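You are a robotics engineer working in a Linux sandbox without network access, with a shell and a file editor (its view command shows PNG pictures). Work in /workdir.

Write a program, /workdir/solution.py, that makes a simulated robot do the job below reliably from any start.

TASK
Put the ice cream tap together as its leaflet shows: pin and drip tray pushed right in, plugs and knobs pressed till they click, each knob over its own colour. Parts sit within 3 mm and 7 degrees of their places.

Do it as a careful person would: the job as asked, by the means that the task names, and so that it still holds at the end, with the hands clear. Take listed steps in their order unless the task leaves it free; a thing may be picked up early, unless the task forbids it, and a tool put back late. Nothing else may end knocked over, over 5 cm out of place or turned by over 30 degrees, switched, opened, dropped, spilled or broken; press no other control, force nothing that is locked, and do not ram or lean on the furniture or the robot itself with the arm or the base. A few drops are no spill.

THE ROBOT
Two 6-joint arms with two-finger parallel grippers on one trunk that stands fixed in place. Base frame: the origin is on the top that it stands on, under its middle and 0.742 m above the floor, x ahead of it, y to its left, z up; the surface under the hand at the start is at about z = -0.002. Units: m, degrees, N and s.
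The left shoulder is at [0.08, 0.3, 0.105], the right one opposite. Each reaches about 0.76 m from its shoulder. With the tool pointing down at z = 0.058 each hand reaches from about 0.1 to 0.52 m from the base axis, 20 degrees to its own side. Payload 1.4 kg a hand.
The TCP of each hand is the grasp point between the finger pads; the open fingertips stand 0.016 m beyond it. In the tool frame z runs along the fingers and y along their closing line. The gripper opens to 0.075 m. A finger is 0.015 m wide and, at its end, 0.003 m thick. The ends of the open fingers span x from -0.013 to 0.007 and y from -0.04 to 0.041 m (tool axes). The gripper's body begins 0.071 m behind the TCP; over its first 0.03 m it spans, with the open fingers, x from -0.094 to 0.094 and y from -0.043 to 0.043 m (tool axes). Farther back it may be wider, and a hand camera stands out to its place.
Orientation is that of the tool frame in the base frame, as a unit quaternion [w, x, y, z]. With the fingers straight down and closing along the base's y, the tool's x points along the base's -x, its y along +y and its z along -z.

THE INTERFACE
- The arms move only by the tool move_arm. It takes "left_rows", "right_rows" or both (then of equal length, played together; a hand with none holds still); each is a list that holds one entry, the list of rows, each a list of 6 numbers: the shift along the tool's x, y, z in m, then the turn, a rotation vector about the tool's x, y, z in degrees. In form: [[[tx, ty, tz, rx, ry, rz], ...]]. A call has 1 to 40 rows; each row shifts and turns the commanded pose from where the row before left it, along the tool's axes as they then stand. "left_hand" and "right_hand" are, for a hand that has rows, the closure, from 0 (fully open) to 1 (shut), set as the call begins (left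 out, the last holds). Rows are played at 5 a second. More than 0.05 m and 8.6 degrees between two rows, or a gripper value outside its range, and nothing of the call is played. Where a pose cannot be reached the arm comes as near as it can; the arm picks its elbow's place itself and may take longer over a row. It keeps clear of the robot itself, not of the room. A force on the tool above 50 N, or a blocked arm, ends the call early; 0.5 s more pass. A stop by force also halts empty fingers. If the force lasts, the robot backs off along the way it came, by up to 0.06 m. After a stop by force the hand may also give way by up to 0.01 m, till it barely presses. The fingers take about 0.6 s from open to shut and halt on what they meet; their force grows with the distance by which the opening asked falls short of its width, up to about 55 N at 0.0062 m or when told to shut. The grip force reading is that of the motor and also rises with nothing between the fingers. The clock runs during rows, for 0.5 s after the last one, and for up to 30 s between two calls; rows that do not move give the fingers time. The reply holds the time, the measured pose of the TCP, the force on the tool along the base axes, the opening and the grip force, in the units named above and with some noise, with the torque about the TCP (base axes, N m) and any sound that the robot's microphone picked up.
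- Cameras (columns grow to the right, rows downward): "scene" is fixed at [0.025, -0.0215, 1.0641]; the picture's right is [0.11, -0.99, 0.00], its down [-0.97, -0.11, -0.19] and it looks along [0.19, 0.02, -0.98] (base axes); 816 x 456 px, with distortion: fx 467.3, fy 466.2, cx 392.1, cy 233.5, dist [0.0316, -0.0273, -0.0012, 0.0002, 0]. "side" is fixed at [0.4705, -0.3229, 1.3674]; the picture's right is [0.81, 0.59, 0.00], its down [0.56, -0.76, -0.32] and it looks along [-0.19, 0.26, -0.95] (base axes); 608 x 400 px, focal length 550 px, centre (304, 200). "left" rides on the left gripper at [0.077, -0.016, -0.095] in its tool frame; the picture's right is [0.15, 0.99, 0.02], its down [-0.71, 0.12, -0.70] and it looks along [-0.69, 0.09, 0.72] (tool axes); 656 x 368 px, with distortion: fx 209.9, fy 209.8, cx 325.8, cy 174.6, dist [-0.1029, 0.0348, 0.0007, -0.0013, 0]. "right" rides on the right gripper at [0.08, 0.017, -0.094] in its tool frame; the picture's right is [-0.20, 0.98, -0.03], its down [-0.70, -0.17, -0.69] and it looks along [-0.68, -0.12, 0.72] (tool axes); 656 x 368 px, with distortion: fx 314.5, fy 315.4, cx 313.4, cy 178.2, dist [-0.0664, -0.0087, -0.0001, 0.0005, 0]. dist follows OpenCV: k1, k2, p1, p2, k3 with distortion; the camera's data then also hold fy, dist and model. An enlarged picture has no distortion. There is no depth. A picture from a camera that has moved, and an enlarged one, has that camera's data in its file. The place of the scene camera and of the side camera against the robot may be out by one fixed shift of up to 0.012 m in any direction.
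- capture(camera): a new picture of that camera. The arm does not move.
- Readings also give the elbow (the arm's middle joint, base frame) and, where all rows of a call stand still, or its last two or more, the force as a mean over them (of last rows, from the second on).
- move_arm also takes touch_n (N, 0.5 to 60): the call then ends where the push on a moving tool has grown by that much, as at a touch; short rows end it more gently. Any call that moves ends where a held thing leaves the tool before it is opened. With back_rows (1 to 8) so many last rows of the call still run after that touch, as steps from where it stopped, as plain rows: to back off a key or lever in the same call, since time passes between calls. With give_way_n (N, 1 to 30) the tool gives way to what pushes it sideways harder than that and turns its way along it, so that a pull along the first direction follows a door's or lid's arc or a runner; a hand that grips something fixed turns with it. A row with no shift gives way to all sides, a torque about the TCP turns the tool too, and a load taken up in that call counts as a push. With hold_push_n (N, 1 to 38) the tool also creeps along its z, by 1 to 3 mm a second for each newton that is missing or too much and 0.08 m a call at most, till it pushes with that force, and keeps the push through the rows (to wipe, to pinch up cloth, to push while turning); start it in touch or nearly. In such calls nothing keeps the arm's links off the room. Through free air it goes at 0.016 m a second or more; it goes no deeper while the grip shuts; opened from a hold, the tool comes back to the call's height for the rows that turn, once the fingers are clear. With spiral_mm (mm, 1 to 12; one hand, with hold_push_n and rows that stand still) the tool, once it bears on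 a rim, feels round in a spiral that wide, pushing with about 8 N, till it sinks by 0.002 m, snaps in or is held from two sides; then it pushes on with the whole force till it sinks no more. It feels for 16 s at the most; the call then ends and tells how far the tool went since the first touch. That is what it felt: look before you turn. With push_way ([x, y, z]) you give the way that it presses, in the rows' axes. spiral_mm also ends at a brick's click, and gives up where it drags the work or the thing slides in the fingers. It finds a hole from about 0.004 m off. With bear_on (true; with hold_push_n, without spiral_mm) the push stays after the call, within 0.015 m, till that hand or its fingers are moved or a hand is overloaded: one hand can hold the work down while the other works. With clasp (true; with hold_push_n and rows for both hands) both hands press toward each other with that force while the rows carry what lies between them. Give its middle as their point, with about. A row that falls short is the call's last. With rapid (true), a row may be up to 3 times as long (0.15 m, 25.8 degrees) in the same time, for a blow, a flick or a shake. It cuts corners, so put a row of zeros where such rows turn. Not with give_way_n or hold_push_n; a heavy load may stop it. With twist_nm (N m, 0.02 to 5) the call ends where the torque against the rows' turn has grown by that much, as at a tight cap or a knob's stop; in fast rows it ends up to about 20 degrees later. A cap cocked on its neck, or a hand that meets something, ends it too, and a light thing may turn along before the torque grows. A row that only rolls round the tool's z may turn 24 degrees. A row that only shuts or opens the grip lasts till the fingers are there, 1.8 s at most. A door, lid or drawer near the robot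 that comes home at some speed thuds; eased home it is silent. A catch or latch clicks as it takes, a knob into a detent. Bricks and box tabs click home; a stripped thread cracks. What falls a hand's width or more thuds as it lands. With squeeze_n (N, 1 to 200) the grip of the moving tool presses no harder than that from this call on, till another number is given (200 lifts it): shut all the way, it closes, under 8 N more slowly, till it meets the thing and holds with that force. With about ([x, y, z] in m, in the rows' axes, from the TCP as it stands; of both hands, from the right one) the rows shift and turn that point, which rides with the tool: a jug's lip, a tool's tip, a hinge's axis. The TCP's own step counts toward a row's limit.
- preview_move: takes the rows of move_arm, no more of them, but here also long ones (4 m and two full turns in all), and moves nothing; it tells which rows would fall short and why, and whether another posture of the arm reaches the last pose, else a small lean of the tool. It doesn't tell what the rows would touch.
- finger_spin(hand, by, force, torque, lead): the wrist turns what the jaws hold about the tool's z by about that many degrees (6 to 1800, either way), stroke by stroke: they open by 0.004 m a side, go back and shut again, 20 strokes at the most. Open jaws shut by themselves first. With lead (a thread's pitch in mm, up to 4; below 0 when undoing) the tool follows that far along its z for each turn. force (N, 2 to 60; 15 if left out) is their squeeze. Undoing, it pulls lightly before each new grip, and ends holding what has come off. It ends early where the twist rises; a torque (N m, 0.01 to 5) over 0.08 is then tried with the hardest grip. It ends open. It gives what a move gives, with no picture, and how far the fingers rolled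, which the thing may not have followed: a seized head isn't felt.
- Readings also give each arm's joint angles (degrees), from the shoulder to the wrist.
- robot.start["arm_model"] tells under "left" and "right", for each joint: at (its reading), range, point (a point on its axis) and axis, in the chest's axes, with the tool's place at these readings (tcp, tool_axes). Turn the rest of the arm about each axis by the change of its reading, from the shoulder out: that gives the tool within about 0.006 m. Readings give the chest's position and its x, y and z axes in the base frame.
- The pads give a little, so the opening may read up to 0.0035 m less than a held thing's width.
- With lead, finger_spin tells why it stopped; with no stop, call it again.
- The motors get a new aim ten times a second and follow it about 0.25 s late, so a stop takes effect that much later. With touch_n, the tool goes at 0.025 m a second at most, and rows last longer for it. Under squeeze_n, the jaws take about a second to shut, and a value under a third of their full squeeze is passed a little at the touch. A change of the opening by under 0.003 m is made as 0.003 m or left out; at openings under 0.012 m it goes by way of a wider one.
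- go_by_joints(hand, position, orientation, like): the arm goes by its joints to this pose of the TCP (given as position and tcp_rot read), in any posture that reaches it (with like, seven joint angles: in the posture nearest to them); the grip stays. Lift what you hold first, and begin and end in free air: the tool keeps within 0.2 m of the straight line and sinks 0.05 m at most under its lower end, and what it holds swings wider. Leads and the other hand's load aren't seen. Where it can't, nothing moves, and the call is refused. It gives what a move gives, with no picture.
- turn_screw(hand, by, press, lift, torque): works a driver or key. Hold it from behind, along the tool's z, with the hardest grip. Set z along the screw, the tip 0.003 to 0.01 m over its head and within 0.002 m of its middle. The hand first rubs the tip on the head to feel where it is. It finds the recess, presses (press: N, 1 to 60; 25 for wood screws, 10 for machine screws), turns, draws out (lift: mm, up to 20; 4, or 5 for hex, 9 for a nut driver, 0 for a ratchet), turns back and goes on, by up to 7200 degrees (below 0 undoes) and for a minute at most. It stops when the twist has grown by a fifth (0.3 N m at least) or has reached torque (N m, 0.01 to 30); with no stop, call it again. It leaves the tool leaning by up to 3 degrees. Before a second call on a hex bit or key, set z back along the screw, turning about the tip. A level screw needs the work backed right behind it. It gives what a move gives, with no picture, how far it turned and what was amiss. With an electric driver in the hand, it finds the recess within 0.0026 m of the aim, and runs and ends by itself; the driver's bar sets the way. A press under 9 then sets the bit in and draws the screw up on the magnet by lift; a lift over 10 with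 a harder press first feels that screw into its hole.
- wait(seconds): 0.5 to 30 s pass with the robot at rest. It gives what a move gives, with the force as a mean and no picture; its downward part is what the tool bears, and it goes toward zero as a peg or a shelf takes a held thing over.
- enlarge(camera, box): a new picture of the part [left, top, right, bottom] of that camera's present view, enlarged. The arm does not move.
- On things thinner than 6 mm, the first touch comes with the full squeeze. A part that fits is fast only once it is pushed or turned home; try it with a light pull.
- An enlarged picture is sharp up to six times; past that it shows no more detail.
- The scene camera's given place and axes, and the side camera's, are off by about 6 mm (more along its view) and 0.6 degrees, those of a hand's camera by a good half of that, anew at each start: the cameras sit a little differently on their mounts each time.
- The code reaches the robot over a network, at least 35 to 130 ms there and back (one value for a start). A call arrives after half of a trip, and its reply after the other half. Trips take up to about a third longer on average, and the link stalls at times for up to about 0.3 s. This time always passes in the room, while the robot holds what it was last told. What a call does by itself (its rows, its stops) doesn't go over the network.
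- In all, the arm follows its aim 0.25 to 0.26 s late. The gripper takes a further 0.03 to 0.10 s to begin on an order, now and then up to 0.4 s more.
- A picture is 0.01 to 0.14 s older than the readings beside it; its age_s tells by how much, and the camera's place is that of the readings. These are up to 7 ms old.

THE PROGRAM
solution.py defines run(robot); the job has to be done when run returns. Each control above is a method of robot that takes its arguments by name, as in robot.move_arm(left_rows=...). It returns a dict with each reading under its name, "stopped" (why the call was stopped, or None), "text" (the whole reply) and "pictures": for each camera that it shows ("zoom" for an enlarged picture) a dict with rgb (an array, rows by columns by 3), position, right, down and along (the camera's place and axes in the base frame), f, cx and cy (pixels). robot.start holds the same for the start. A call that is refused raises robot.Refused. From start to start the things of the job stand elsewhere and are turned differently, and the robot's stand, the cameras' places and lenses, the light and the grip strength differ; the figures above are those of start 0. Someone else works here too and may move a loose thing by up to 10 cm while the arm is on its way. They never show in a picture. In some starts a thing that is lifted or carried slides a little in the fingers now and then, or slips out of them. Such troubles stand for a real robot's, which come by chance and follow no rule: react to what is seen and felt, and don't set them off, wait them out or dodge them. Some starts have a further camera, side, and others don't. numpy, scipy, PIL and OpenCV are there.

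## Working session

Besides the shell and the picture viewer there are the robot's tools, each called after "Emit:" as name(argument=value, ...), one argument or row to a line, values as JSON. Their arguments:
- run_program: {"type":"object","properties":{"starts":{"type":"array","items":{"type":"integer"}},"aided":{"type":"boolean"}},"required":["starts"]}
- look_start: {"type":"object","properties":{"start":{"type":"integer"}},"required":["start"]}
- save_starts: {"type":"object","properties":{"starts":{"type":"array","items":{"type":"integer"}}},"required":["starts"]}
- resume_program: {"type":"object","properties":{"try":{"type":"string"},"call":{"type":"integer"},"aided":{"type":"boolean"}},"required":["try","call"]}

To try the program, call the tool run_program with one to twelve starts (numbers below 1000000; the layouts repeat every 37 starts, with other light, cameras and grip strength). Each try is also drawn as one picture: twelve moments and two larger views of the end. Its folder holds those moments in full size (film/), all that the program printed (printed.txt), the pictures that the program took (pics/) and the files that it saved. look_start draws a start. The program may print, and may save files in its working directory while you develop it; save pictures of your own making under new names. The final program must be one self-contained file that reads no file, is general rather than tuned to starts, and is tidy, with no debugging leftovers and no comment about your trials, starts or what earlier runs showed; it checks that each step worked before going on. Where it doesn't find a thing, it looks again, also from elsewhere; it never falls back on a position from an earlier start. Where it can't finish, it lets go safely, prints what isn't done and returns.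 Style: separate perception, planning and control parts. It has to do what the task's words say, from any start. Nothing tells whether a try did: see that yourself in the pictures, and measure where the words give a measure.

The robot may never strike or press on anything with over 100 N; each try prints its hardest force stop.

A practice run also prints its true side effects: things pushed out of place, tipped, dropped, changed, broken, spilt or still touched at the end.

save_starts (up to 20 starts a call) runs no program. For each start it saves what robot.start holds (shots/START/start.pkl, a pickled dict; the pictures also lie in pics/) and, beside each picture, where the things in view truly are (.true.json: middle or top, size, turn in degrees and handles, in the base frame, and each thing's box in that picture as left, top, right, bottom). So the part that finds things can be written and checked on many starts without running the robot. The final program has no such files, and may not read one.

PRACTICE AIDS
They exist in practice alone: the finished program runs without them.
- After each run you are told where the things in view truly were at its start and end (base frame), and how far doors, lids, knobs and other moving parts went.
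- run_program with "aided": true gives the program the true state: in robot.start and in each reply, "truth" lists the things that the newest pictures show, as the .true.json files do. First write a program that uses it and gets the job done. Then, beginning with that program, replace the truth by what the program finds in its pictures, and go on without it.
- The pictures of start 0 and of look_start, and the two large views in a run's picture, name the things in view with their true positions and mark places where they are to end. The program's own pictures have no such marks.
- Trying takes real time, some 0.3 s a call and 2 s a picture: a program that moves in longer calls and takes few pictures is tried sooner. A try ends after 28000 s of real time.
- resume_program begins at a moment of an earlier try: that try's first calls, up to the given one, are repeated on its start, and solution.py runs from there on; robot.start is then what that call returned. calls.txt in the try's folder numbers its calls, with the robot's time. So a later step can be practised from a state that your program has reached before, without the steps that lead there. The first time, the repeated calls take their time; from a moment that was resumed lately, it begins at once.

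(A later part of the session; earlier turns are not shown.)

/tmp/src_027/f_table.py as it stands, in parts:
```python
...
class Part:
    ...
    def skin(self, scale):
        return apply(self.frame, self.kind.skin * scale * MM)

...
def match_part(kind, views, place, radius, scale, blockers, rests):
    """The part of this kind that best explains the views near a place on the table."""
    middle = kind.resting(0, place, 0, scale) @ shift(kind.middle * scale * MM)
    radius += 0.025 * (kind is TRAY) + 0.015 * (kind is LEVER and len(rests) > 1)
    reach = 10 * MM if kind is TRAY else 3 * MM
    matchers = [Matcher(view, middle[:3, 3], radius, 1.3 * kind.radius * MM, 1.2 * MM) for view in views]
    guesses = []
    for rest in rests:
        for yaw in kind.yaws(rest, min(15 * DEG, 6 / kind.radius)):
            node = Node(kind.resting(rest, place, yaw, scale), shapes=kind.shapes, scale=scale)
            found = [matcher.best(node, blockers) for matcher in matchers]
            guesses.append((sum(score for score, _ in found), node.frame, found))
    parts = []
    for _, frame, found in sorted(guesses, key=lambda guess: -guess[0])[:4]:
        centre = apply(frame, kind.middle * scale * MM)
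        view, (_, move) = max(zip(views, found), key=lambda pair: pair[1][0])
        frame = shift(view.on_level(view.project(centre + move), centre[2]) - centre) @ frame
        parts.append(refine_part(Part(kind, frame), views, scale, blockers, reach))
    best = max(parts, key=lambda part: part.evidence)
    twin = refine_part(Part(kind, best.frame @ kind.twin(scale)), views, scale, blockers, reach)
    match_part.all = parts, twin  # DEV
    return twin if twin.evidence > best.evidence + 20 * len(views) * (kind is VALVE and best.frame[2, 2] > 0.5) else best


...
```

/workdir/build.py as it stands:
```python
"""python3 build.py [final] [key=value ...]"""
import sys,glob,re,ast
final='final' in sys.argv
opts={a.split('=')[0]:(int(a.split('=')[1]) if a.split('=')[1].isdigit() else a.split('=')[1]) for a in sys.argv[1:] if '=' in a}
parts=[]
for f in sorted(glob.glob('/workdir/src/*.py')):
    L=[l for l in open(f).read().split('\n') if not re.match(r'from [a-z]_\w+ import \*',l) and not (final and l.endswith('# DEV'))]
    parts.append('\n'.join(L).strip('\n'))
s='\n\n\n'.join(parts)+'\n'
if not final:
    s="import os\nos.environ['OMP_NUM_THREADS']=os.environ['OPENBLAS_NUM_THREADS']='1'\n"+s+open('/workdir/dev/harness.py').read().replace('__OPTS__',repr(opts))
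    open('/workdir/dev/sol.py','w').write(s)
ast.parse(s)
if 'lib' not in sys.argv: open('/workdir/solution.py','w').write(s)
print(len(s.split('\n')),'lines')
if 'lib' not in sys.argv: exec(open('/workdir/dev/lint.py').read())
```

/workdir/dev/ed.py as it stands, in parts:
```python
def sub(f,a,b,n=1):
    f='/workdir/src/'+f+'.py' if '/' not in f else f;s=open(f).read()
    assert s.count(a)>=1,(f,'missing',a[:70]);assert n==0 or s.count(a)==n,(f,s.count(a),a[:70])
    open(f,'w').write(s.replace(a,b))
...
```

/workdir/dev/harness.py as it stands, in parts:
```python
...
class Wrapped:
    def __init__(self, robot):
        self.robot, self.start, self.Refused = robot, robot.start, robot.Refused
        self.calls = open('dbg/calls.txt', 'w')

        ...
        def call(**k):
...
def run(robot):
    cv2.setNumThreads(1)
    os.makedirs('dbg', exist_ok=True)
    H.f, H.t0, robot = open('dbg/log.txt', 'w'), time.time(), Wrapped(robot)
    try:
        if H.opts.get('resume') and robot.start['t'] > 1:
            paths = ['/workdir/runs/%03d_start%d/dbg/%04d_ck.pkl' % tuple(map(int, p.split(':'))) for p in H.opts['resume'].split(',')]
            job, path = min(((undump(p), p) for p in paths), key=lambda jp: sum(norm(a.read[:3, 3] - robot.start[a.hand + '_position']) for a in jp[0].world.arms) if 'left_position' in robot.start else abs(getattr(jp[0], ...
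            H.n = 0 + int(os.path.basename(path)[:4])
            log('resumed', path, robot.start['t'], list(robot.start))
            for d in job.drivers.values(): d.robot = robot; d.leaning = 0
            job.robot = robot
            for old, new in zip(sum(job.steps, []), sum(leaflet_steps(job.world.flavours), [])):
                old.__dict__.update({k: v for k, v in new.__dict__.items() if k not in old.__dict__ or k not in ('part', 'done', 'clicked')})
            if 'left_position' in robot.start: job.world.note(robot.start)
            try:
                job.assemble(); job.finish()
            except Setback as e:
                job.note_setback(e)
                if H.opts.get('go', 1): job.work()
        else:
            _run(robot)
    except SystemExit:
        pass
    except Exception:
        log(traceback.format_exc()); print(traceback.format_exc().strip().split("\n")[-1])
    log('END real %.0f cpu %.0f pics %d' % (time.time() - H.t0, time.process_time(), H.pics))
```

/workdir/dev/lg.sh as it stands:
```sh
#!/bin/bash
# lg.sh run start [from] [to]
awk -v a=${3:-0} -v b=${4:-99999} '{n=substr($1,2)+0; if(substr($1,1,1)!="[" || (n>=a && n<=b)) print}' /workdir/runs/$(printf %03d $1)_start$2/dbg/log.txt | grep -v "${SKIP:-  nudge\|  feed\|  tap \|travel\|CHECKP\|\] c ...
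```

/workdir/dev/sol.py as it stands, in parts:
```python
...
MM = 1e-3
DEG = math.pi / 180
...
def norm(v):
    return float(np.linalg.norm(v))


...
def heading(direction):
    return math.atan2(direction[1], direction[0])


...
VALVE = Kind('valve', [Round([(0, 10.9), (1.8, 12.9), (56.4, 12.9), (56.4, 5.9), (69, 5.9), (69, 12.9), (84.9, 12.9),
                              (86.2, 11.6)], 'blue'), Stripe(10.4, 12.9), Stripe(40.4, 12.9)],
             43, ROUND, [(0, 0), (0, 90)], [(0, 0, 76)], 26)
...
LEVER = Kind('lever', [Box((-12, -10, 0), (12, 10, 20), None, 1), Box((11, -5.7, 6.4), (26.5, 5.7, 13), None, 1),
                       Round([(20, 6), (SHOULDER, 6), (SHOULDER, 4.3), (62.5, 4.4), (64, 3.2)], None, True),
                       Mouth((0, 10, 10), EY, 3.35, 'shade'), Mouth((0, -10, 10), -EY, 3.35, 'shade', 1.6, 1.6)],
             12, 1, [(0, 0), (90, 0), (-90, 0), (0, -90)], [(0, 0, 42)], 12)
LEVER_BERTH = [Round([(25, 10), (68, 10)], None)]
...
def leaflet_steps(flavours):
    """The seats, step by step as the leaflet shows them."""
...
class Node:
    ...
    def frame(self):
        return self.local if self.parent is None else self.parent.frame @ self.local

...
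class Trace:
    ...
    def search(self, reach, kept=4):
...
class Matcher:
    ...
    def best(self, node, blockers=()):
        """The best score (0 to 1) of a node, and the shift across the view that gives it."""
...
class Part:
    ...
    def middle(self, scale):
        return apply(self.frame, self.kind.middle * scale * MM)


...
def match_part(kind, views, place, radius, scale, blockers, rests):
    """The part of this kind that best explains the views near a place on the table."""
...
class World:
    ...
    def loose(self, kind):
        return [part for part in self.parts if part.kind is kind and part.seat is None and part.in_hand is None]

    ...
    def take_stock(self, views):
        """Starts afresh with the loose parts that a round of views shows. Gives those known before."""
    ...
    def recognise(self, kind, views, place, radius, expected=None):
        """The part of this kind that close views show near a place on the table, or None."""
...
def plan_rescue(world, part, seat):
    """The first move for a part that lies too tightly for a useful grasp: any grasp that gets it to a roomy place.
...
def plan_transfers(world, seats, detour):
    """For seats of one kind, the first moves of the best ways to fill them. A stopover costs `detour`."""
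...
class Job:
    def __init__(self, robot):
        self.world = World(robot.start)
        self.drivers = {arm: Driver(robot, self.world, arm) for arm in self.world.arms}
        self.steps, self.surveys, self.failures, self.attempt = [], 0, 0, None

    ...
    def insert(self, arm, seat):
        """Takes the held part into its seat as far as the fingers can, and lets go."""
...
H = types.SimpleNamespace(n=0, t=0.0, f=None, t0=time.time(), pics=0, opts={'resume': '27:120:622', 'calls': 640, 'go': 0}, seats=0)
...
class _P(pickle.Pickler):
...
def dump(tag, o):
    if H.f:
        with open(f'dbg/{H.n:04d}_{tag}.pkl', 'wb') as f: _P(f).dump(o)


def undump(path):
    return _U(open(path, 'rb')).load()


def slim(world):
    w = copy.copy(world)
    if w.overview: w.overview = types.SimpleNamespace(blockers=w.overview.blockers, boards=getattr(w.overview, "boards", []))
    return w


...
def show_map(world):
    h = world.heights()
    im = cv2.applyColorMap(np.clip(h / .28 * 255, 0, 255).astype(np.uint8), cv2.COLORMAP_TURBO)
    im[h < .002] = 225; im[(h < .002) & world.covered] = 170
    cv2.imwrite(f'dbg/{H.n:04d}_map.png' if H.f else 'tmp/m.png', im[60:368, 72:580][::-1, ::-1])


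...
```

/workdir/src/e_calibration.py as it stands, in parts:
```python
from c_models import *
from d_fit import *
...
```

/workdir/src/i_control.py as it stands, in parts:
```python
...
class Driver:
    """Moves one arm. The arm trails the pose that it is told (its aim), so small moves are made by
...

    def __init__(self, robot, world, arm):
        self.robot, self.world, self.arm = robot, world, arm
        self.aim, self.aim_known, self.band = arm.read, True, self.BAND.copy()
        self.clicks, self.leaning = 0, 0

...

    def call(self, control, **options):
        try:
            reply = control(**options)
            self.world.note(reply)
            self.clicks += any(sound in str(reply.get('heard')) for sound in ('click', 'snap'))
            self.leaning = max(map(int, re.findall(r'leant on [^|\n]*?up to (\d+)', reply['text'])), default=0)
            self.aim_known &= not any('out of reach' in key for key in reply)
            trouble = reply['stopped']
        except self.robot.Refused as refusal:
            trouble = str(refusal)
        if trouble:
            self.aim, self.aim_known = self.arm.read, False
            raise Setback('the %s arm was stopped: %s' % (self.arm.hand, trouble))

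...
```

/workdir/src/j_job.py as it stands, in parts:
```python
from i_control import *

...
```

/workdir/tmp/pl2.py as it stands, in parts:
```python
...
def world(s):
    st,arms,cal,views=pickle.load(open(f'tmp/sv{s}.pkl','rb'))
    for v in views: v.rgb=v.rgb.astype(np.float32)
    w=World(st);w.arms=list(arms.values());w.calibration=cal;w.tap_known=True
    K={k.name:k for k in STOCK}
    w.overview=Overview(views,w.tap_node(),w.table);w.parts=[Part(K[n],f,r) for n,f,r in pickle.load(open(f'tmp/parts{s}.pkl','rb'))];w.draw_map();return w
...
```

```bash
cd /workdir && SKIP="  tap " W=400 dev/lg.sh 28 120 623 640 | sed 's/, / /g'
```

```text
[625 1198s] travel left [3 3 2] [-23. 50. -39. 50. -54. 53.] lack [0. 0.5 -0.1 0.7 0. -0. ]
[626 1198s] recognise lever 0.64 1.0 [0.513 -0.094 0.009] (0.64 ([-1.1 -2.4 0.2 -0.1 -0.1 -1.2]))
[627 1201s] nudge [-22.94 49.7 -38.9 49.5 -54.49 52.9] [-4.11 6.23 -5.63 -2.98 1.67 -4.26] [-3.8 5.67 -3.62 -5.01 1.79 -4.2] [-0.46 1.84 -2.26 0.54 -0.56 0.09] [-0.8 2.4 -4.27 1.09 0.38 0.03] [-0.62 -0.06 -1.2 -1.13 0.04 0.18] [-0.35 0.65 0.25 0.03 0.68 0.3] True
[628 1202s] nudge [-26.74 55.38 -42.52 44.49 -52.71 48.7] [-0.31 0.55 -2.01 2.04 -0.12 -0.06] [-0.29 0.7 -2.1 1.59 -0.02 0.1] [-0.8 2.4 -4.27 1.09 0.38 0.03] [-0.82 2.25 -4.17 1.53 0.09 -0.13] [-0.67 0.03 -1.5 -0.83 0.01 0.14] [-0.37 0.95 0.16 0.12 0.59 0.29] True
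[629 1203s] nudge [-27.03 56.08 -44.62 46.09 -52.73 48.8] [-0.29 0.09 2.35 -2.35 0.05 -0.53] [-0.28 -0.07 5.72 -4.58 0.02 -0.81] [-0.82 2.25 -4.17 1.53 0.09 -0.13] [-0.83 2.41 -3.48 1.67 0.12 0.14] [-0.72 0.12 -1.8 -0.74 0.01 0.14] [-0.38 1.25 0.07 0.42 0.59 0.29] False
[629 1203s] feed 12.0 reached 26.2 push 1.5 behind 5.4 [3.4 -3.9 -3.7 0.4 0.4 -1.1]
[630 1204s] nudge [-27.32 56.01 -38.9 41.5 -52.7 47.99] [-0.5 1.04 -0.07 -2.49 0.31 -0.4] [-0.47 1.81 -0.71 -3.12 0.2 -0.39] [-0.83 2.41 -3.48 1.67 0.12 0.14] [-0.87 1.65 -2.84 0.07 0.52 0.13] [-0.72 0.12 -1.8 -0.74 0.01 0.14] [-0.38 1.25 0.07 0.42 0.59 0.29] False
[630 1204s] feed 34.0 reached 36.7 push 1.0 behind 0.4 [-0.4 3.1 0.5 -0.2 -0.3 0.4]
[631 1206s] nudge [-27.78 57.82 -39.61 38.38 -52.51 47.6] [-0.17 -0.43 1.37 -0.59 0.19 -0.19] [-0.22 -0.41 2.99 -1.2 0.3 0.01] [-0.87 1.65 -2.84 0.07 0.52 0.13] [-0.82 0.28 -1.73 0.06 0.41 -0.07] [-0.72 0.12 -1.8 -0.74 0.01 0.14] [-0.38 1.25 0.07 0.42 0.59 0.29] False
[631 1206s] feed 40.0 reached 48.5 push 0.5 behind 2.2 [2.3 -3.6 -2.5 0.4 0.5 -0.6]
[632 1207s] nudge [-28.0 57.4 -36.61 37.18 -52.21 47.61] [0.05 -0.02 -1.62 0.62 -0.11 -0.2] [0.03 0.12 -0.46 0.43 0.01 -0.11] [-0.82 0.28 -1.73 0.06 0.41 -0.07] [-0.8 0.14 -2.89 0.42 0.07 -0.16] [-0.72 0.12 -1.8 -0.74 0.01 0.14] [-0.38 1.25 0.07 0.42 0.59 0.29] True
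[633 1208s] nudge [-27.98 57.53 -37.07 37.62 -52.19 47.49] [0.02 -0.14 -1.16 0.18 -0.12 -0.09] [0.08 -0.35 -0.44 -0.42 -0.09 -0.1] [-0.8 0.14 -2.89 0.42 0.07 -0.16] [-0.86 0.35 -3.61 1.02 0.04 -0.15] [-0.72 0.12 -2.1 -0.74 0.01 0.14] [-0.38 1.25 -0.02 0.42 0.59 0.29] True
[633 1208s] strain 6.9 [1.7 -0.3 -0.6]
[634 1209s] nudge [-27.89 57.17 -37.51 37.2 -52.29 47.4] [-0.06 0.21 -0.72 0.6 -0.03 0.01] [-0.08 0.21 -0.8 0.49 0.08 -0.09] [-0.86 0.35 -3.61 1.02 0.04 -0.15] [-0.84 1.09 -3.53 1.13 -0.07 -0.04] [-0.72 0.19 -2.4 -0.44 0.01 0.14] [-0.38 1.27 -0.11 0.51 0.59 0.29] True
[635 1210s] picked lever miss 0.8 width 10.8
[636 1212s] nudge [-27.97 57.32 -38.19 37.6 -52.29 47.3] [0.45 -0.93 -2.74 4.26 -0.27 0.66] [0.36 0.27 -4.31 5.21 -0.01 0.29] [-0.85 1.15 -3.65 1.22 0.01 -0.04] [-0.46 -0.82 -2.08 0.28 -0.25 0.59] [-0.72 0.19 -2.7 -0.38 0.01 0.14] [-0.38 1.27 -0.2 0.69 0.59 0.29] True
[636 1212s] strain 9.5 [-5.7 1.1 -3.2]
[637 1213s] !! move_arm {'stopped': 'stopped in row 4 (left hand): the held thing left the tool; the commanded pose is now the measured one' 'stopped in row 4 (left hand)': 'the held thing left the tool; the commanded pose is now the measured one'}
[637 1213s] SETBACK the left arm was stopped: stopped in row 4 (left hand): the held thing left the tool; the commanded pose is now the measured one
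[637 1213s] END real 19 cpu 5 pics 1
```

```bash
cd /workdir && cat > dev/stops.py <<'EOF'
import glob,re,sys,numpy as np
for d in sorted(sum([glob.glob('/workdir/runs/%03d_start*'%int(a)) for a in sys.argv[1:]],[])):
    L=[l for l in open(d+'/dbg/calls.txt') if 'left_position' in l]
    for i,l in enumerate(L):
        m=re.search(r'stopped in row \d+ \((left|right) hand\): (.{20})',l)
        g=l.split()[1]=='go_by_joints'
        if (m or g) and i+1<len(L):
            P=lambda k,h: np.array(eval(re.search(h+r'_position: (\[[^\]]*\])',L[k])[1]))*1000
            print(d[-12:],l.split()[0],m[1]+' '+m[2] if m else 'go_by_joints',[(h,np.linalg.norm(P(i+1,h)-P(i-1,h)).round(1).item()) for h in ('left','right')])
EOF
python3 dev/stops.py 24 25 26 27
cat > dev/t_lev2.py <<'EOF'
import sys; sys.path.insert(0,'/workdir/dev')
from sol import *
import sol
for i,path in enumerate(sys.argv[1:]):
    w,args,kw=undump(path)
    H.opts['show']='/workdir/tmp/r%d.jpg'%i
    w.recognise(*args,**kw)
    parts,twin=match_part.all
    print([(p.frame[2,:3].round().astype(int).tolist(),round(heading(p.frame[:3,2])/DEG),round(p.support,2),round(p.evidence)) for p in parts+[twin]])
EOF
python3 build.py lib; d=runs/027_start120/dbg; python3 dev/t_lev2.py $d/{0506,0514,0518,0700,0713,0696,0705,0709,0785,0789}_recognise.pkl | sed 's/np.float64//g'
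```

```text
/024_start16 529 go_by_joints [('left', 3.4), ('right', 5.4)]
/024_start39 847 go_by_joints [('left', 9.0), ('right', 4.1)]
/024_start40 549 right the held thing left  [('left', 301.9), ('right', 19.9)]
/024_start40 552 go_by_joints [('left', 300.6), ('right', 0.1)]
/024_start40 577 go_by_joints [('left', 0.0), ('right', 107.1)]
/024_start40 1027 go_by_joints [('left', 17.4), ('right', 0.0)]
/024_start48 533 go_by_joints [('left', 5.0), ('right', 4.1)]
/024_start49 319 go_by_joints [('left', 39.2), ('right', 0.0)]
/024_start49 1286 go_by_joints [('left', 0.0), ('right', 215.4)]
/024_start56 684 right the held thing left  [('left', 0.7), ('right', 25.7)]
/024_start56 689 go_by_joints [('left', 0.0), ('right', 261.9)]
/024_start56 701 go_by_joints [('left', 151.9), ('right', 0.0)]
/025_start49 213 go_by_joints [('left', 0.0), ('right', 34.3)]
/025_start53 707 right the force on the too [('left', 1.5), ('right', 3.0)]
/025_start53 712 go_by_joints [('left', 0.0), ('right', 313.9)]
/025_start53 729 go_by_joints [('left', 146.2), ('right', 0.0)]
/025_start74 426 go_by_joints [('left', 2.0), ('right', 1.9)]
/025_start74 718 go_by_joints [('left', 22.4), ('right', 0.0)]
/025_start77 800 go_by_joints [('left', 11.2), ('right', 0.0)]
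/025_start78 867 go_by_joints [('left', 363.6), ('right', 0.0)]
/025_start79 515 go_by_joints [('left', 72.2), ('right', 3.0)]
/026_start78 235 go_by_joints [('left', 45.8), ('right', 0.0)]
/026_start82 259 go_by_joints [('left', 0.0), ('right', 53.7)]
/026_start82 600 go_by_joints [('left', 6.9), ('right', 4.7)]
/026_start85 727 go_by_joints [('left', 35.9), ('right', 0.0)]
/026_start86 345 go_by_joints [('left', 36.1), ('right', 0.0)]
/026_start87 597 go_by_joints [('left', 0.1), ('right', 253.3)]
/026_start87 947 left the held thing left  [('left', 99.8), ('right', 0.1)]
/026_start87 950 go_by_joints [('left', 427.8), ('right', 0.0)]
/026_start88 1048 right the force on the too [('left', 0.5), ('right', 14.4)]
/026_start88 1055 go_by_joints [('left', 0.0), ('right', 235.3)]
/026_start91 901 go_by_joints [('left', 7.8), ('right', 3.8)]
027_start111 612 go_by_joints [('left', 10.1), ('right', 2.6)]
027_start114 676 right the held thing left  [('left', 2.7), ('right', 13.7)]
027_start114 679 go_by_joints [('left', 0.0), ('right', 134.0)]
027_start114 846 go_by_joints [('left', 12.9), ('right', 0.1)]
027_start116 393 go_by_joints [('left', 296.4), ('right', 0.0)]
027_start120 448 right the held thing left  [('left', 2.1), ('right', 22.7)]
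027_start120 453 go_by_joints [('left', 0.0), ('right', 261.7)]
027_start120 637 left the held thing left  [('left', 38.3), ('right', 0.5)]
027_start120 641 go_by_joints [('left', 546.1), ('right', 0.0)]
027_start120 758 go_by_joints [('left', 0.0), ('right', 164.4)]
027_start121 328 go_by_joints [('left', 33.6), ('right', 0.0)]
027_start121 1050 go_by_joints [('left', 4.7), ('right', 4.4)]
3026 lines
recognise lever 0.39 -0.0 [ 0.294 -0.23   0.008] (0.28, array([ -3. ,   1.5,  -2.4,  -0.3,   0.4, -90. ]))
[([1, 0, 0], -86, 0.37, 25), ([1, 0, 0], -79, 0.3, -14), ([1, 0, 0], -90, 0.32, 6), ([0, 1, 0], -86, 0.35, 5), ([-1, 0, 0], -86, 0.39, 38)]
recognise lever 0.29 -0.0 [ 0.296 -0.236  0.008] None
[([1, 0, 0], -84, 0.25, -43), ([1, 0, 0], -92, 0.29, -15), ([1, 0, 0], -79, 0.23, -64), ([0, -1, 0], 8, 0.3, -18), ([-1, 0, 0], -92, 0.29, -22)]
recognise lever 0.32 -0.0 [ 0.294 -0.231  0.008] None
[([1, 0, 0], -91, 0.3, -15), ([1, 0, 0], -85, 0.33, -1), ([1, 0, 0], -96, 0.23, -82), ([0, 1, 0], -88, 0.34, -19), ([-1, 0, 0], -85, 0.32, -1)]
recognise lever 0.38 -0.0 [ 0.296 -0.23   0.008] (0.38, array([ 0.1, -0.7, -0.9,  1. ,  0.1,  0. ]))
[([1, 0, 0], -85, 0.32, -12), ([1, 0, 0], -91, 0.31, -13), ([0, 1, 0], -87, 0.22, -95), ([1, 0, 0], -79, 0.3, -25), ([-1, 0, 0], -84, 0.32, -3)]
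recognise lever 0.37 -0.0 [ 0.294 -0.231  0.008] None
[([1, 0, 0], -84, 0.38, 25), ([1, 0, 0], -92, 0.28, -25), ([1, 0, 0], -80, 0.28, -43), ([0, 1, 0], -88, 0.36, 5), ([-1, 0, 0], -84, 0.37, 30)]
recognise lever 0.39 -0.0 [ 0.527 -0.132  0.006] (0.39, array([-0.1,  0.1, -0.3,  0.1, -0.1,  0. ]))
[([0, 1, 0], -59, 0.33, -1), ([0, 1, 0], -57, 0.32, -12), ([0, -1, 0], -59, 0.28, -35), ([0, 1, 0], -48, 0.23, -61), ([0, -1, 0], -59, 0.28, -28)]
recognise lever 0.36 -0.0 [ 0.526 -0.13   0.007] None
[([0, 1, 0], -61, 0.36, 13), ([0, 1, 0], -62, 0.36, 10), ([0, 1, 0], -56, 0.3, -9), ([1, 0, 0], -65, 0.23, -92), ([0, -1, 0], -61, 0.31, -30)]
recognise lever 0.39 -0.0 [ 0.526 -0.131  0.006] None
[([0, 1, 0], -59, 0.39, 33), ([0, 1, 0], -54, 0.31, -16), ([0, 1, 0], -64, 0.34, 8), ([1, 0, 0], -61, 0.27, -44), ([0, -1, 0], -60, 0.3, -18)]
recognise lever 0.33 -0.0 [ 0.527 -0.131  0.007] (0.33, array([ 0. , -0.1,  0.5,  0.1,  4.3,  0. ]))
[([0, 1, 0], -59, 0.34, -3), ([0, 1, 0], -56, 0.33, 6), ([0, 1, 0], -65, 0.32, -12), ([0, -1, 0], -59, 0.29, -32), ([0, -1, 0], -57, 0.27, -43)]
recognise lever 0.41 -0.0 [ 0.527 -0.132  0.007] None
[([0, 1, 0], -60, 0.41, 31), ([0, 1, 0], -62, 0.37, 28), ([0, 1, 0], -56, 0.33, -5), ([0, -1, 0], -61, 0.3, -30), ([0, -1, 0], -60, 0.31, -45)]
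```

```bash
cd /workdir && sed -n '/^class Trace/,/^class Matcher/p' src/d_fit.py; sed -n '/^class Matcher/,$p' src/d_fit.py
```

```text
class Trace:
    """The edges of one node as one view should show them, and the steps of colour found near them."""

    def __init__(self, view, node, nodes, reach, spacing=7):
        self.view, self.node = view, node
        frame, size, eye = node.frame, node.scale * MM, view.camera.frame[:3, 3]
        own_eye = apply(inverse(frame), eye) / size
        self.step = float(np.clip(spacing * norm(own_eye) / view.focal, 1.0, 4.0))
        self.own_eye = own_eye
        self.solid = np.array([isinstance(shape, (Round, Prism)) and shape.colour is not None for shape in node.shapes])
        found = [shape.edges(own_eye, self.step) for shape in node.shapes]
        owner = np.concatenate([np.full(len(edges[0]), i) for i, edges in enumerate(found)])
        points, along, out, code = (np.concatenate(column) for column in zip(*found))
        world = apply(frame, points * size)
        keep = np.flatnonzero((code != HIDDEN) & view.shows(view.project(world), 4))
        rays = world[keep] - eye
        sunk = np.array([6.0 if isinstance(shape, Mouth) else 1.0 for shape in node.shapes])[owner[keep]]
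        keep = keep[first_hit(nodes + view.gripper, eye, rays) > 1 - sunk * MM / np.linalg.norm(rays, axis=1)]
        self.index, self.points, self.owner, self.code = keep, points[keep], owner[keep], code[keep]
        world = world[keep]
        self.pixels = view.project(world)
        self.tangent = unit(view.project(world + 1e-4 * along[keep] @ frame[:3, :3].T) - self.pixels)
        normal = self.tangent[:, ::-1] * [1, -1]
        outward = view.project(world + 1e-4 * out[keep] @ frame[:3, :3].T) - self.pixels
        self.normal = normal * np.where((normal * outward).sum(1) < 0, -1, 1)[:, None]
        beside = first_hit([node], eye, view.rays(self.pixels + 2.5 * self.normal))
        self.code = np.where(np.isfinite(beside) & self.solid[self.owner], CREASE, self.code)
        self.per_metre = view.focal / np.maximum((world - eye) @ view.camera.frame[:3, 2], 0.02)
        self.fit = np.zeros(len(keep))
        if len(keep) and reach:
            self.search(int(np.clip(reach * np.median(self.per_metre), 4, 70)))

    def search(self, reach, kept=4):
        steps = np.arange(-reach - 4, reach + 5)
        line = self.pixels[:, None] + steps[:, None] * self.normal[:, None]
        colours = np.mean([sample(self.view.rgb, line + k * self.tangent[:, None]) for k in (-2, -1, 0, 1, 2)], 0)
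        shade = colours[:, 4:-4].mean(2) + 30
        slope = np.linalg.norm(colours[:, 2:] - colours[:, :-2], axis=2)[:, 2:-2]
        before, middle, after = slope[:, :-2], slope[:, 1:-1], slope[:, 2:]
        inside = (colours[:, :-8] + colours[:, 1:-7] + colours[:, 2:-6]) / 3
        outside = (colours[:, 8:] + colours[:, 7:-1] + colours[:, 6:-2]) / 3
        contrast = middle / shade
        merit = ((middle >= before) & (middle > after)) * ramp(contrast, 0.02, 0.05) * contrast / (contrast + 0.06)
        merit *= self.view.shows(line[:, 4:-4], 2)
        for i in np.unique(self.owner):
            rows = (self.owner == i) & (self.code == OUTLINE)
            merit[rows] *= self.plausible(self.node.shapes[i].colour, inside[rows], outside[rows])
            if isinstance(self.node.shapes[i], Stripe):
                merit[self.owner == i] = ramp(tint_of(colours[self.owner == i, 4:-4])[..., 0], 0.05, 0.3)
        offset = steps[4:-4] + np.clip(0.5 * (after - before) / (2 * middle - before - after + 1e-6), -0.5, 0.5)
        best = np.argsort(-merit * np.exp(-0.5 * (offset / reach) ** 2), axis=1)[:, :kept]
        self.offsets, self.merits = np.take_along_axis(offset, best, 1), np.take_along_axis(merit, best, 1)

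    def plausible(self, colour, inside, outside):
        if colour in TINTS:
            in_shade = 0.6 * self.node.shaded * ramp(inside.mean(-1) / (outside.mean(-1) + 5), 0.45, 0.25)
            return np.maximum(ramp(likeness(inside, colour) - 0.8 * likeness(outside, colour), 0.1, 0.6), in_shade)
        if colour == 'black':
            return ramp((inside.mean(-1) + 5) / (outside.mean(-1) + 5) - 0.15 * self.node.shaded, 0.9, 0.55)
        if colour == 'shade':
            return 1.0 * (inside.mean(-1) < outside.mean(-1))
        return 1.0

    def measure(self, width):
        """Points, gradients, misses in pixels and weights, with steps trusted within `width` (m)."""
        camera = self.view.camera.frame
        world = apply(self.node.frame, self.points * self.node.scale * MM)
        pixels = self.view.project(world)
        misses = self.offsets - ((pixels - self.pixels) * self.normal).sum(1, keepdims=True)
        width = np.maximum(width * self.per_metre, 0.8)
        trust = self.merits / (1 + (misses / width[:, None]) ** 2 / 2) ** 2
        best = trust.argmax(1)[:, None]
        miss, self.fit = np.take_along_axis(misses, best, 1)[:, 0], np.take_along_axis(trust, best, 1)[:, 0]
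        depthwise = -((pixels - self.view.centre) * self.normal).sum(1) / self.view.focal
        gradients = np.column_stack([self.normal, depthwise]) @ camera[:3, :3].T * self.per_metre[:, None]
        return world, gradients, miss, self.fit * np.where(self.code == CREASE, 0.25, 1) / (2.5 * width) ** 2


def fit(views, nodes, reach, fine=0.25 * MM):
    """Moves nodes and cameras, each within its spread, till the shapes' edges lie on edges in the
    pictures. `reach` is how far off they may be at first. Sets each node's support, the share of its
    outline that was found, and its evidence, the length of edge (mm) found beyond what chance gives."""
    free = []
    for node in list(nodes) + [view.camera for view in views]:
        free += [n for n in node.lineage() if len(n.state) and n not in free]
    ends = np.cumsum([0] + [len(n.state) for n in free])
    span = {node: slice(a, b) for node, a, b in zip(free, ends, ends[1:])}
    width, traces, normal = max(reach / 2, fine), [], np.eye(ends[-1])
    for _ in range(2 + max(0, round(math.log(width / fine, 2.5)))):
        traces = [Trace(view, node, nodes, 3 * width) for view in views for node in nodes if node.traced]
        traces = [trace for trace in traces if len(trace.points)]
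        for share in (1.0, 1.0, 0.7, 0.5):
            normal, target = np.eye(ends[-1]), -np.concatenate([n.state for n in free] + [[]])
            for trace in traces:
                world, gradients, miss, weight = trace.measure(max(width * share, fine))
                rows = np.zeros((len(miss), ends[-1]))
                for sign, chain in ((1, trace.node.lineage()), (-1, trace.view.camera.lineage())):
                    for node in chain:
                        if node in span:
                            rows[:, span[node]] += sign * node.pull(world, gradients, node is trace.node and sign > 0)
                normal += (rows.T * weight) @ rows
                target += (rows.T * weight) @ miss
            change = np.linalg.solve(normal, target)
            for node in free:
                node.state = node.state + change[span[node]]
        width = max(width / 2.5, fine)
    covariance = np.linalg.inv(normal)
    for node in free:
        node.covariance = node.spread @ covariance[span[node], span[node]] @ node.spread.T
    for node in nodes:
        fits = np.concatenate([t.fit[t.code == OUTLINE] for t in traces if t.node is node] + [[]])
        node.points, node.support = len(fits), float(fits.sum() / (len(fits) + 3))
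        node.evidence = sum((t.fit - 0.33).sum() * t.step for t in traces if t.node is node)
    return traces


class Matcher:
class Matcher:
    """Slides the edges of a node over a coarse copy of a picture, to find it from far off."""

    def __init__(self, view, point, radius, extent, grain):
        self.view, eye = view, view.camera.frame
        self.depth = max((point - eye[:3, 3]) @ eye[:3, 2], 0.03)
        self.step = max(grain * view.focal / self.depth, 0.7)
        self.reach = int(radius * view.focal / self.depth / self.step) + 1
        self.half = self.reach + int(min(extent * view.focal / self.depth, view.size.max()) / self.step) + 2
        self.middle = view.project(point)
        grid = np.moveaxis(np.mgrid[-self.half:self.half + 1, -self.half:self.half + 1], 0, -1)[..., ::-1]
        self.pixels = self.middle + self.step * grid
        self.rgb = sample(cv2.GaussianBlur(view.rgb, (0, 0), 0.5 * self.step), self.pixels)
        self.inside, self.maps = view.shows(self.pixels, 1), {}

    def responses(self, colour):
        """For sixteen outward directions, how much each pixel looks like such an edge of this colour."""
        if colour not in self.maps:
            image = likeness(self.rgb, colour) if colour in TINTS else -np.log(self.rgb.mean(2) + 25)
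            slope = -np.dstack([cv2.Sobel(image.astype(np.float32), -1, 1 - k, k) for k in (0, 1)]) / 8
            size = np.linalg.norm(slope, axis=2) + 1e-9
            signed = colour in TINTS or colour in ('black', 'shade')
            strength = self.inside * size ** 2 / (size ** 2 + (0.08 if signed else 0.025) ** 2)
            cosines = np.moveaxis(slope / size[..., None] @ ring(np.arange(16) * math.pi / 8)[:, :2].T, -1, 0)
            maps = (np.maximum(cosines, 0) if signed else cosines) ** 8 * strength
            self.maps[colour] = [cv2.GaussianBlur(cv2.dilate(m.astype(np.float32), np.ones((2, 2))), (3, 3), 0.7)
                                 for m in maps]
        return self.maps[colour]

    def edges(self, node, nodes):
        """The points of a node's edges in view, and for each the map of responses and its weight."""
        trace = Trace(self.view, node, nodes, 0, spacing=2.5 * self.step)
        bins = np.round(np.arctan2(trace.normal[:, 1], trace.normal[:, 0]) * 8 / math.pi).astype(int) % 16
        maps = [self.responses(node.shapes[owner].colour if code == OUTLINE else None)[k]
                for k, owner, code in zip(bins, trace.owner, trace.code)]
        return apply(node.frame, trace.points * node.scale * MM), maps, np.where(trace.code == OUTLINE, 1.0, 0.5)

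    def cells(self, points):
        return np.round((self.view.project(points) - self.middle) / self.step + 0.5).astype(int) + self.half

    def best(self, node, blockers=()):
        """The best score (0 to 1) of a node, and the shift across the view that gives it."""
        total, count = np.zeros((2 * self.reach + 1,) * 2, np.float32), 3.0
        points, maps, weights = self.edges(node, [node, *blockers])
        for (u, v), responses, weight in zip(self.cells(points) - self.reach, maps, weights):
            if min(u, v) >= 0 and max(u, v) <= 2 * (self.half - self.reach):
                total += weight * responses[v:v + len(total), u:u + len(total)]
                count += weight
        v, u = np.unravel_index(total.argmax(), total.shape)
        move = np.array([u - self.reach, v - self.reach, 0]) * self.step * self.depth / self.view.focal
        return float(total[v, u] / count), self.view.camera.frame[:3, :3] @ move

    def hide(self, blockers):
        """Leaves out what these nodes cover, and their edges."""
        hits = first_hit(blockers, self.view.camera.frame[:3, 3], self.view.rays(self.pixels).reshape(-1, 3))
        self.inside &= ~ndimage.binary_dilation(np.isfinite(hits).reshape(self.inside.shape), iterations=2)

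    def rate(self, node, blockers, moves):
        """The scores (0 to 1) of a node when it is shifted by each of these moves."""
        total, count = np.zeros(len(moves)), 10.0
        points, maps, weights = self.edges(node, [node, *blockers])
        for cells, responses, weight in zip(self.cells(points[:, None] + moves).clip(0, 2 * self.half), maps, weights):
            total += weight * responses[cells[:, 1], cells[:, 0]]
            count += weight * (1 + self.inside[cells[:, 1], cells[:, 0]]) / 2
        return total / count
```

```bash
cd /workdir && cat > /tmp/e4.py <<'EOF'
import sys; sys.path.insert(0,'/workdir/dev')
from ed import *
sub('c_models','12, 1, [(0, 0), (90, 0), (-90, 0), (0, -90)], [(0, 0, 42)], 12)','12, 1, [(0, 0), (90, 0), (-90, 0), (0, -90), (97.5, 0), (-97.5, 0), (0, -100)], [(0, 0, 42)], 12)')
sub('f_table','key=lambda guess: -guess[0])[:4]:','key=lambda guess: -guess[0])[:max(4, len(rests))]:')
sub('f_table','''    return twin if twin.evidence > best.evidence + 20 * len(views) * (kind is VALVE and best.frame[2, 2] > 0.5) else best
''','''    better = twin.evidence > best.evidence + 20 * len(views) * (kind is VALVE and best.frame[2, 2] > 0.5)
    return twin if better and twin.skin(scale)[:, 2].min() > place[2] - 9 * MM else best
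''')
sub('i_control','''    def __init__(self, robot, world, arm):
        self.robot, self.world, self.arm = robot, world, arm
''','''    def __init__(self, robot, world, arm, team):
        self.robot, self.world, self.arm, self.team = robot, world, arm, team
''')
sub('i_control','''    def call(self, control, **options):
''','''    def call(self, control, **options):
        """Uses one of the robot's controls. A stop takes the aims of both arms to where they are."""
''')
sub('i_control','''            self.aim, self.aim_known = self.arm.read, False
''','''            for driver in self.team.values():
                driver.aim, driver.aim_known = driver.arm.read, False
''')
sub('j_job','''        self.world = World(robot.start)
        self.drivers = {arm: Driver(robot, self.world, arm) for arm in self.world.arms}
''','''        self.world, self.drivers = World(robot.start), {}
        for arm in self.world.arms:
            self.drivers[arm] = Driver(robot, self.world, arm, self.drivers)
''')
EOF
python3 /tmp/e4.py; sed -i 's/for d in job.drivers.values(): d.robot = robot; d.leaning = 0/for d in job.drivers.values(): d.robot = robot; d.leaning = 0; d.team = job.drivers/' dev/harness.py; python3 build.py lib; d=runs/027_start120/dbg; time python3 dev/t_lev2.py $d/{0506,0514,0518,0700,0713,0696,0705,0709,0785,0789,0523,0531,0884}_recognise.pkl | sed 's/np.float64//g' | grep recog; python3 dev/m.py 300 1600 tmp/r{0,1,5,8}.jpg; grep -n "def find_parts" -A16 src/f_table.py
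```

```text
3030 lines
recognise lever 0.46 -0.2 [ 0.293 -0.23   0.009] (0.28, array([-4.1,  5.4, -2.2,  8.8, -6.8, 89.5]))
recognise lever 0.33 -0.2 [ 0.295 -0.228  0.009] None
recognise lever 0.56 -0.2 [ 0.294 -0.23   0.009] None
recognise lever 0.55 -0.2 [ 0.295 -0.23   0.01 ] (0.38, array([ -4. ,  -2.8,  -0.8,  15.6,   3. , 179.1]))
recognise lever 0.4 -0.2 [ 0.294 -0.231  0.01 ] None
recognise lever 0.5 -0.1 [ 0.526 -0.131  0.007] (0.39, array([-0.7,  2.8, -1.5,  7.2,  0.5,  0. ]))
recognise lever 0.51 -0.1 [ 0.525 -0.13   0.008] None
recognise lever 0.5 -0.1 [ 0.525 -0.13   0.008] None
recognise lever 0.51 -0.1 [ 0.525 -0.131  0.008] (0.33, array([-0.2,  2.5, -0.5,  7.3,  1.7, -0.1]))
recognise lever 0.53 -0.1 [ 0.526 -0.131  0.008] None
recognise lever 0.2 -0.0 [ 0.077 -0.195  0.008] None
recognise lever 0.24 -0.0 [ 0.245 -0.491  0.008] None
recognise lever 0.24 -0.1 [ 0.081 -0.194  0.007] None
256:def find_parts(overview, kind, wanted, scale, taken, rests):
257-    """Parts of a kind outside the places that are taken, the surest first."""
258-    found, tried = [], taken.copy()
259-    for place in overview.leads(kind, taken)[:wanted + 17]:
260-        views = open_views(overview.views, place + 0.012 * EZ, min(kind.radius, 40) * MM, overview.blockers)[:3]
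261-        if len(views) >= 2 and not tried[cell_of(place)]:
262-            part = match_part(kind, views, place, (12 + 0.15 * kind.radius) * MM, scale, overview.blockers, rests)
263-            if part.support > 0.3 and tried[cell_of(apply(part.frame, kind.cover * scale * MM))].mean() < 0.2:
264-                found.append(part)
265-                tried |= footprint(part.skin(scale), 4 * MM)
266-        if sum(part.support > 0.5 for part in found) >= wanted:
267-            break
268-    return sorted(found, key=lambda part: -part.support)
real	0m41.274s
user	0m41.088s
sys	0m0.188s
```

View /workdir/tmp/m.png

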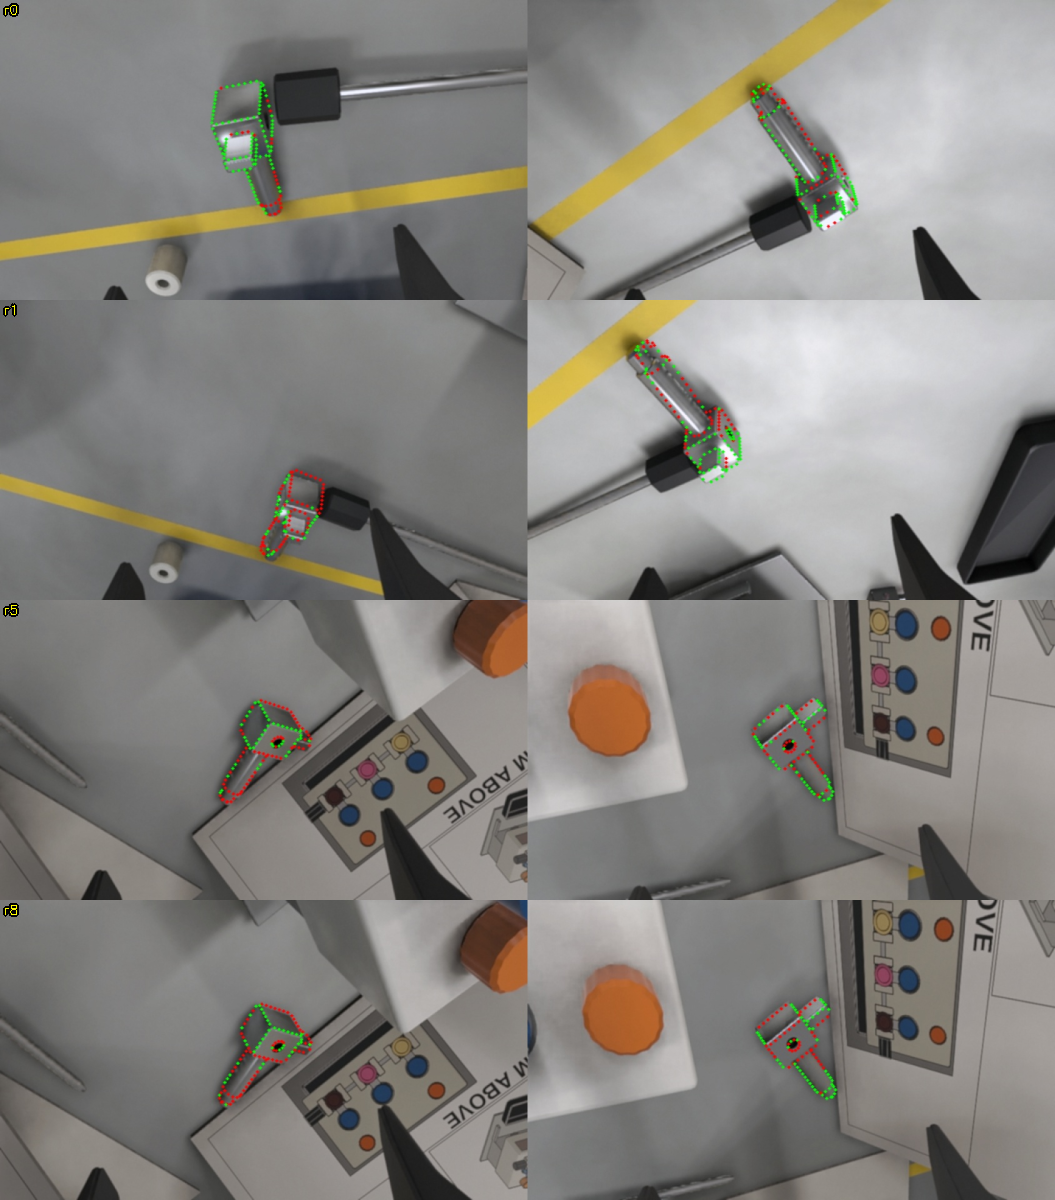

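```bash
cd /workdir && cat dev/t_tight.py; cat > dev/t_lev3.py <<'EOF'
import sys; sys.path.insert(0,'/workdir/dev')
from sol import *
w,views=undump(sys.argv[1])
t=time.time(); w.take_stock(views); print([(p.kind.name[:5],round(p.support,2),p.middle(w.scale).round(3).tolist()) for p in w.parts if p.kind is LEVER],time.time()-t)
seats=[s for s in leaflet_steps(w.flavours)[2]][1:]
dump_=pickle
H.f=None
from sol import _P
with open('/workdir/tmp/w120.pkl','wb') as f: _P(f).dump(slim(w))
for p in w.loose(LEVER):
    t=time.time(); r=plan_rescue(w,p,seats[0]); print('rescue',p.middle(w.scale),[(x.arm.hand,x.cost) for x in r],time.time()-t)
t=time.time(); print([(x.part.middle(w.scale),x.arm.hand,x.cost,x.stopover and len(x.stopover)) for x in plan_transfers(w,seats,2.5)],time.time()-t)
show_map(w)
EOF
python3 dev/t_lev3.py runs/027_start120/dbg/$(ls runs/027_start120/dbg | grep survey | sed -n 4p)
```

```text
import sys,glob
sys.path.insert(0,'/workdir/dev')
from sol import *
import sol
cv2.setNumThreads(1)
sol.log=lambda *a:None
class L(tuple):
    def __iter__(s):
        for x in tuple.__iter__(s): used[:]=[x]; yield x
used=[]; sol.TIGHT_FITS=L(TIGHT_FITS)
def go(w,seats,part,tag):
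    used.clear(); c=time.process_time()
    T=plan_transfers(w,seats,2.5)
    at=apply(inverse(w.calibration.tap),part.middle(w.scale))[:2]/MM
    print(tag,part.kind.name,at.round(),'up%.0f'%part.frame[2,2],used,('%.1f'%T[0].cost if T else 'FAIL'),'%.0fs'%(time.process_time()-c),flush=True)
    return T
if sys.argv[1].endswith('pkl'):
  for p in sys.argv[1:]:
    job=undump(p); w=job.world
    step=next(s for s in job.steps if not all(x.done for x in s))
    for s in step:
        if not s.part and w.loose(s.kind): go(w,[s],w.loose(s.kind)[0],p[-20:])
  sys.exit()
rng=np.random.default_rng(int(sys.argv[1])); t0=time.time(); n=0
paths=sorted(glob.glob('/workdir/runs/02[45]_*/dbg/*_ck.pkl'))
while time.time()-t0<float(sys.argv[2]):
    p=rng.choice(paths); job=undump(p); w=job.world
    step=next((s for s in job.steps if not all(x.done for x in s)),None)
    if step is None or any(x.part and not x.done for x in step): continue
    seats=[x for x in step if not x.part]; parts=w.loose(seats[0].kind)
    if len(parts)!=1 or parts[0].kind.radius>60: continue
    part=parts[0]; seats=seats[:1]
    h=w.heights(part,7*MM)>0
    for arm in w.arms: h|=footprint(arm.kinematics.base + corners(-FOOT, FOOT))
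    m=part.middle(w.scale)
    for _ in range(100):
        f=shift(level(rng.uniform(0,7))*rng.uniform(.04,.1))@turned_about(part.frame,rot_about(2,rng.uniform(-1,1)*3.14),m)
        sk=apply(f,part.kind.skin*w.scale*MM)
        if not (footprint(sk)&h).any() and (footprint(sk,.006)&h).any() and sk[:,0].min()>0.03: break
    else: continue
    part.frame=f; n+=1
    if not go(w,seats,part,'%d %s'%(n,p[14:-7].replace('/dbg',''))):
        with open('/workdir/tmp/tight_%s_%d.pkl'%(sys.argv[1],n),'wb') as fh: sol._P(fh).dump(job)
[('lever', 0.56, [0.371, 0.049, 0.123]), ('lever', 0.48, [0.525, -0.129, 0.007])] 78.98690295219421
rescue [ 0.525 -0.129  0.007] [] 0.9339194297790527
[] 4.498978137969971
```

View /workdir/tmp/m.png

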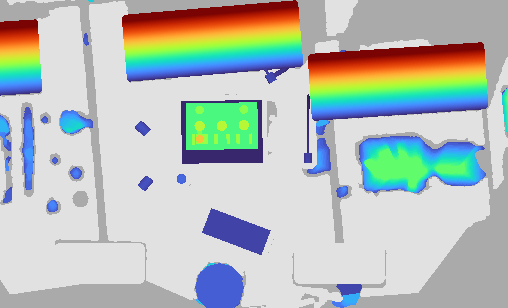

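```bash
cd /workdir && cat > dev/t_lev4.py <<'EOF'
import sys; sys.path.insert(0,'/workdir/dev')
from sol import *
import sol
w,views=undump(sys.argv[1])
plain=sol.match_part
def spy(kind,views,place,*a):
    t=time.time(); p=plain(kind,views,place,*a)
    if kind is LEVER: print(place[:2],p.middle(w.scale),p.frame[2,:3].round(1),round(p.support,2),round(p.evidence),'%.0fs'%(time.time()-t),flush=True)
    return p
sol.match_part=spy
w.take_stock(views)
EOF
ls runs/027_start120/dbg | grep survey; (python3 dev/t_lev4.py runs/027_start120/dbg/$(ls runs/027_start120/dbg | grep survey | sed -n 4p) > tmp/a.txt &  python3 dev/t_lev4.py runs/027_start120/dbg/$(ls runs/027_start120/dbg | grep survey | sed -n 5p) > tmp/b.txt; wait); head -9 tmp/a.txt; echo; head -9 tmp/b.txt; grep "0.29\|0.30" tmp/b.txt | head
```

```text
0056_survey.pkl
0366_survey.pkl
0498_survey.pkl
0687_survey.pkl
0776_survey.pkl
0856_survey.pkl
[0.208 0.412] [0.206 0.418 0.008] [-0.  0.  1.] 0.29 -76 4s
[ 0.172 -0.073] [ 0.165 -0.082  0.009] [ 1.   0.  -0.2] 0.25 -95 4s
[0.203 0.01 ] [0.183 0.017 0.009] [ 1.  -0.  -0.2] 0.34 -19 4s
[ 0.185 -0.04 ] [ 0.165 -0.079  0.008] [1. 0. 0.] 0.28 -69 4s
[ 0.155 -0.12 ] [ 0.139 -0.124  0.006] [-0. -1. -0.] 0.36 15 4s
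[ 0.105 -0.195] [ 0.086 -0.194  0.006] [-0.  1.  0.] 0.25 -111 4s
[ 0.242 -0.312] [ 0.237 -0.314  0.008] [-0.  0.  1.] 0.25 -112 4s
[ 0.193 -0.02 ] [0.186 0.014 0.009] [ 1.  -0.  -0.2] 0.25 -66 4s
[ 0.378 -0.113] [ 0.351 -0.098  0.006] [ 0. -1.  0.] 0.32 -41 5s

[ 0.518 -0.125] [ 0.525 -0.13   0.008] [-0.   1.  -0.1] 0.51 201 4s
[ 0.097 -0.19 ] [ 0.088 -0.204  0.009] [ 1.   0.  -0.2] 0.26 -60 4s
[-0.08   0.002] [-0.053 -0.008  0.009] [0. 0. 1.] 0.29 -40 3s
[0.16  0.042] [0.151 0.029 0.009] [ 1.   0.  -0.2] 0.34 28 5s
[0.287 0.355] [0.285 0.359 0.009] [-0. -0.  1.] 0.2 -139 4s
[ 0.157 -0.115] [ 0.139 -0.125  0.007] [ 0. -1.  0.] 0.3 -68 4s
[ 0.242 -0.492] [ 0.256 -0.46   0.008] [ 1. -0.  0.] 0.27 -78 4s
[0.112 0.185] [0.098 0.192 0.008] [1. 0. 0.] 0.26 -90 4s
[0.21  0.408] [0.204 0.417 0.009] [0. 0. 1.] 0.3 -66 4s
[-0.08   0.002] [-0.053 -0.008  0.009] [0. 0. 1.] 0.29 -40 3s
[ 0.242 -0.305] [ 0.239 -0.307  0.009] [-0.  0.  1.] 0.27 -41 4s
[ 0.105 -0.277] [ 0.082 -0.292  0.009] [-0.  0.  1.] 0.21 -126 4s
```

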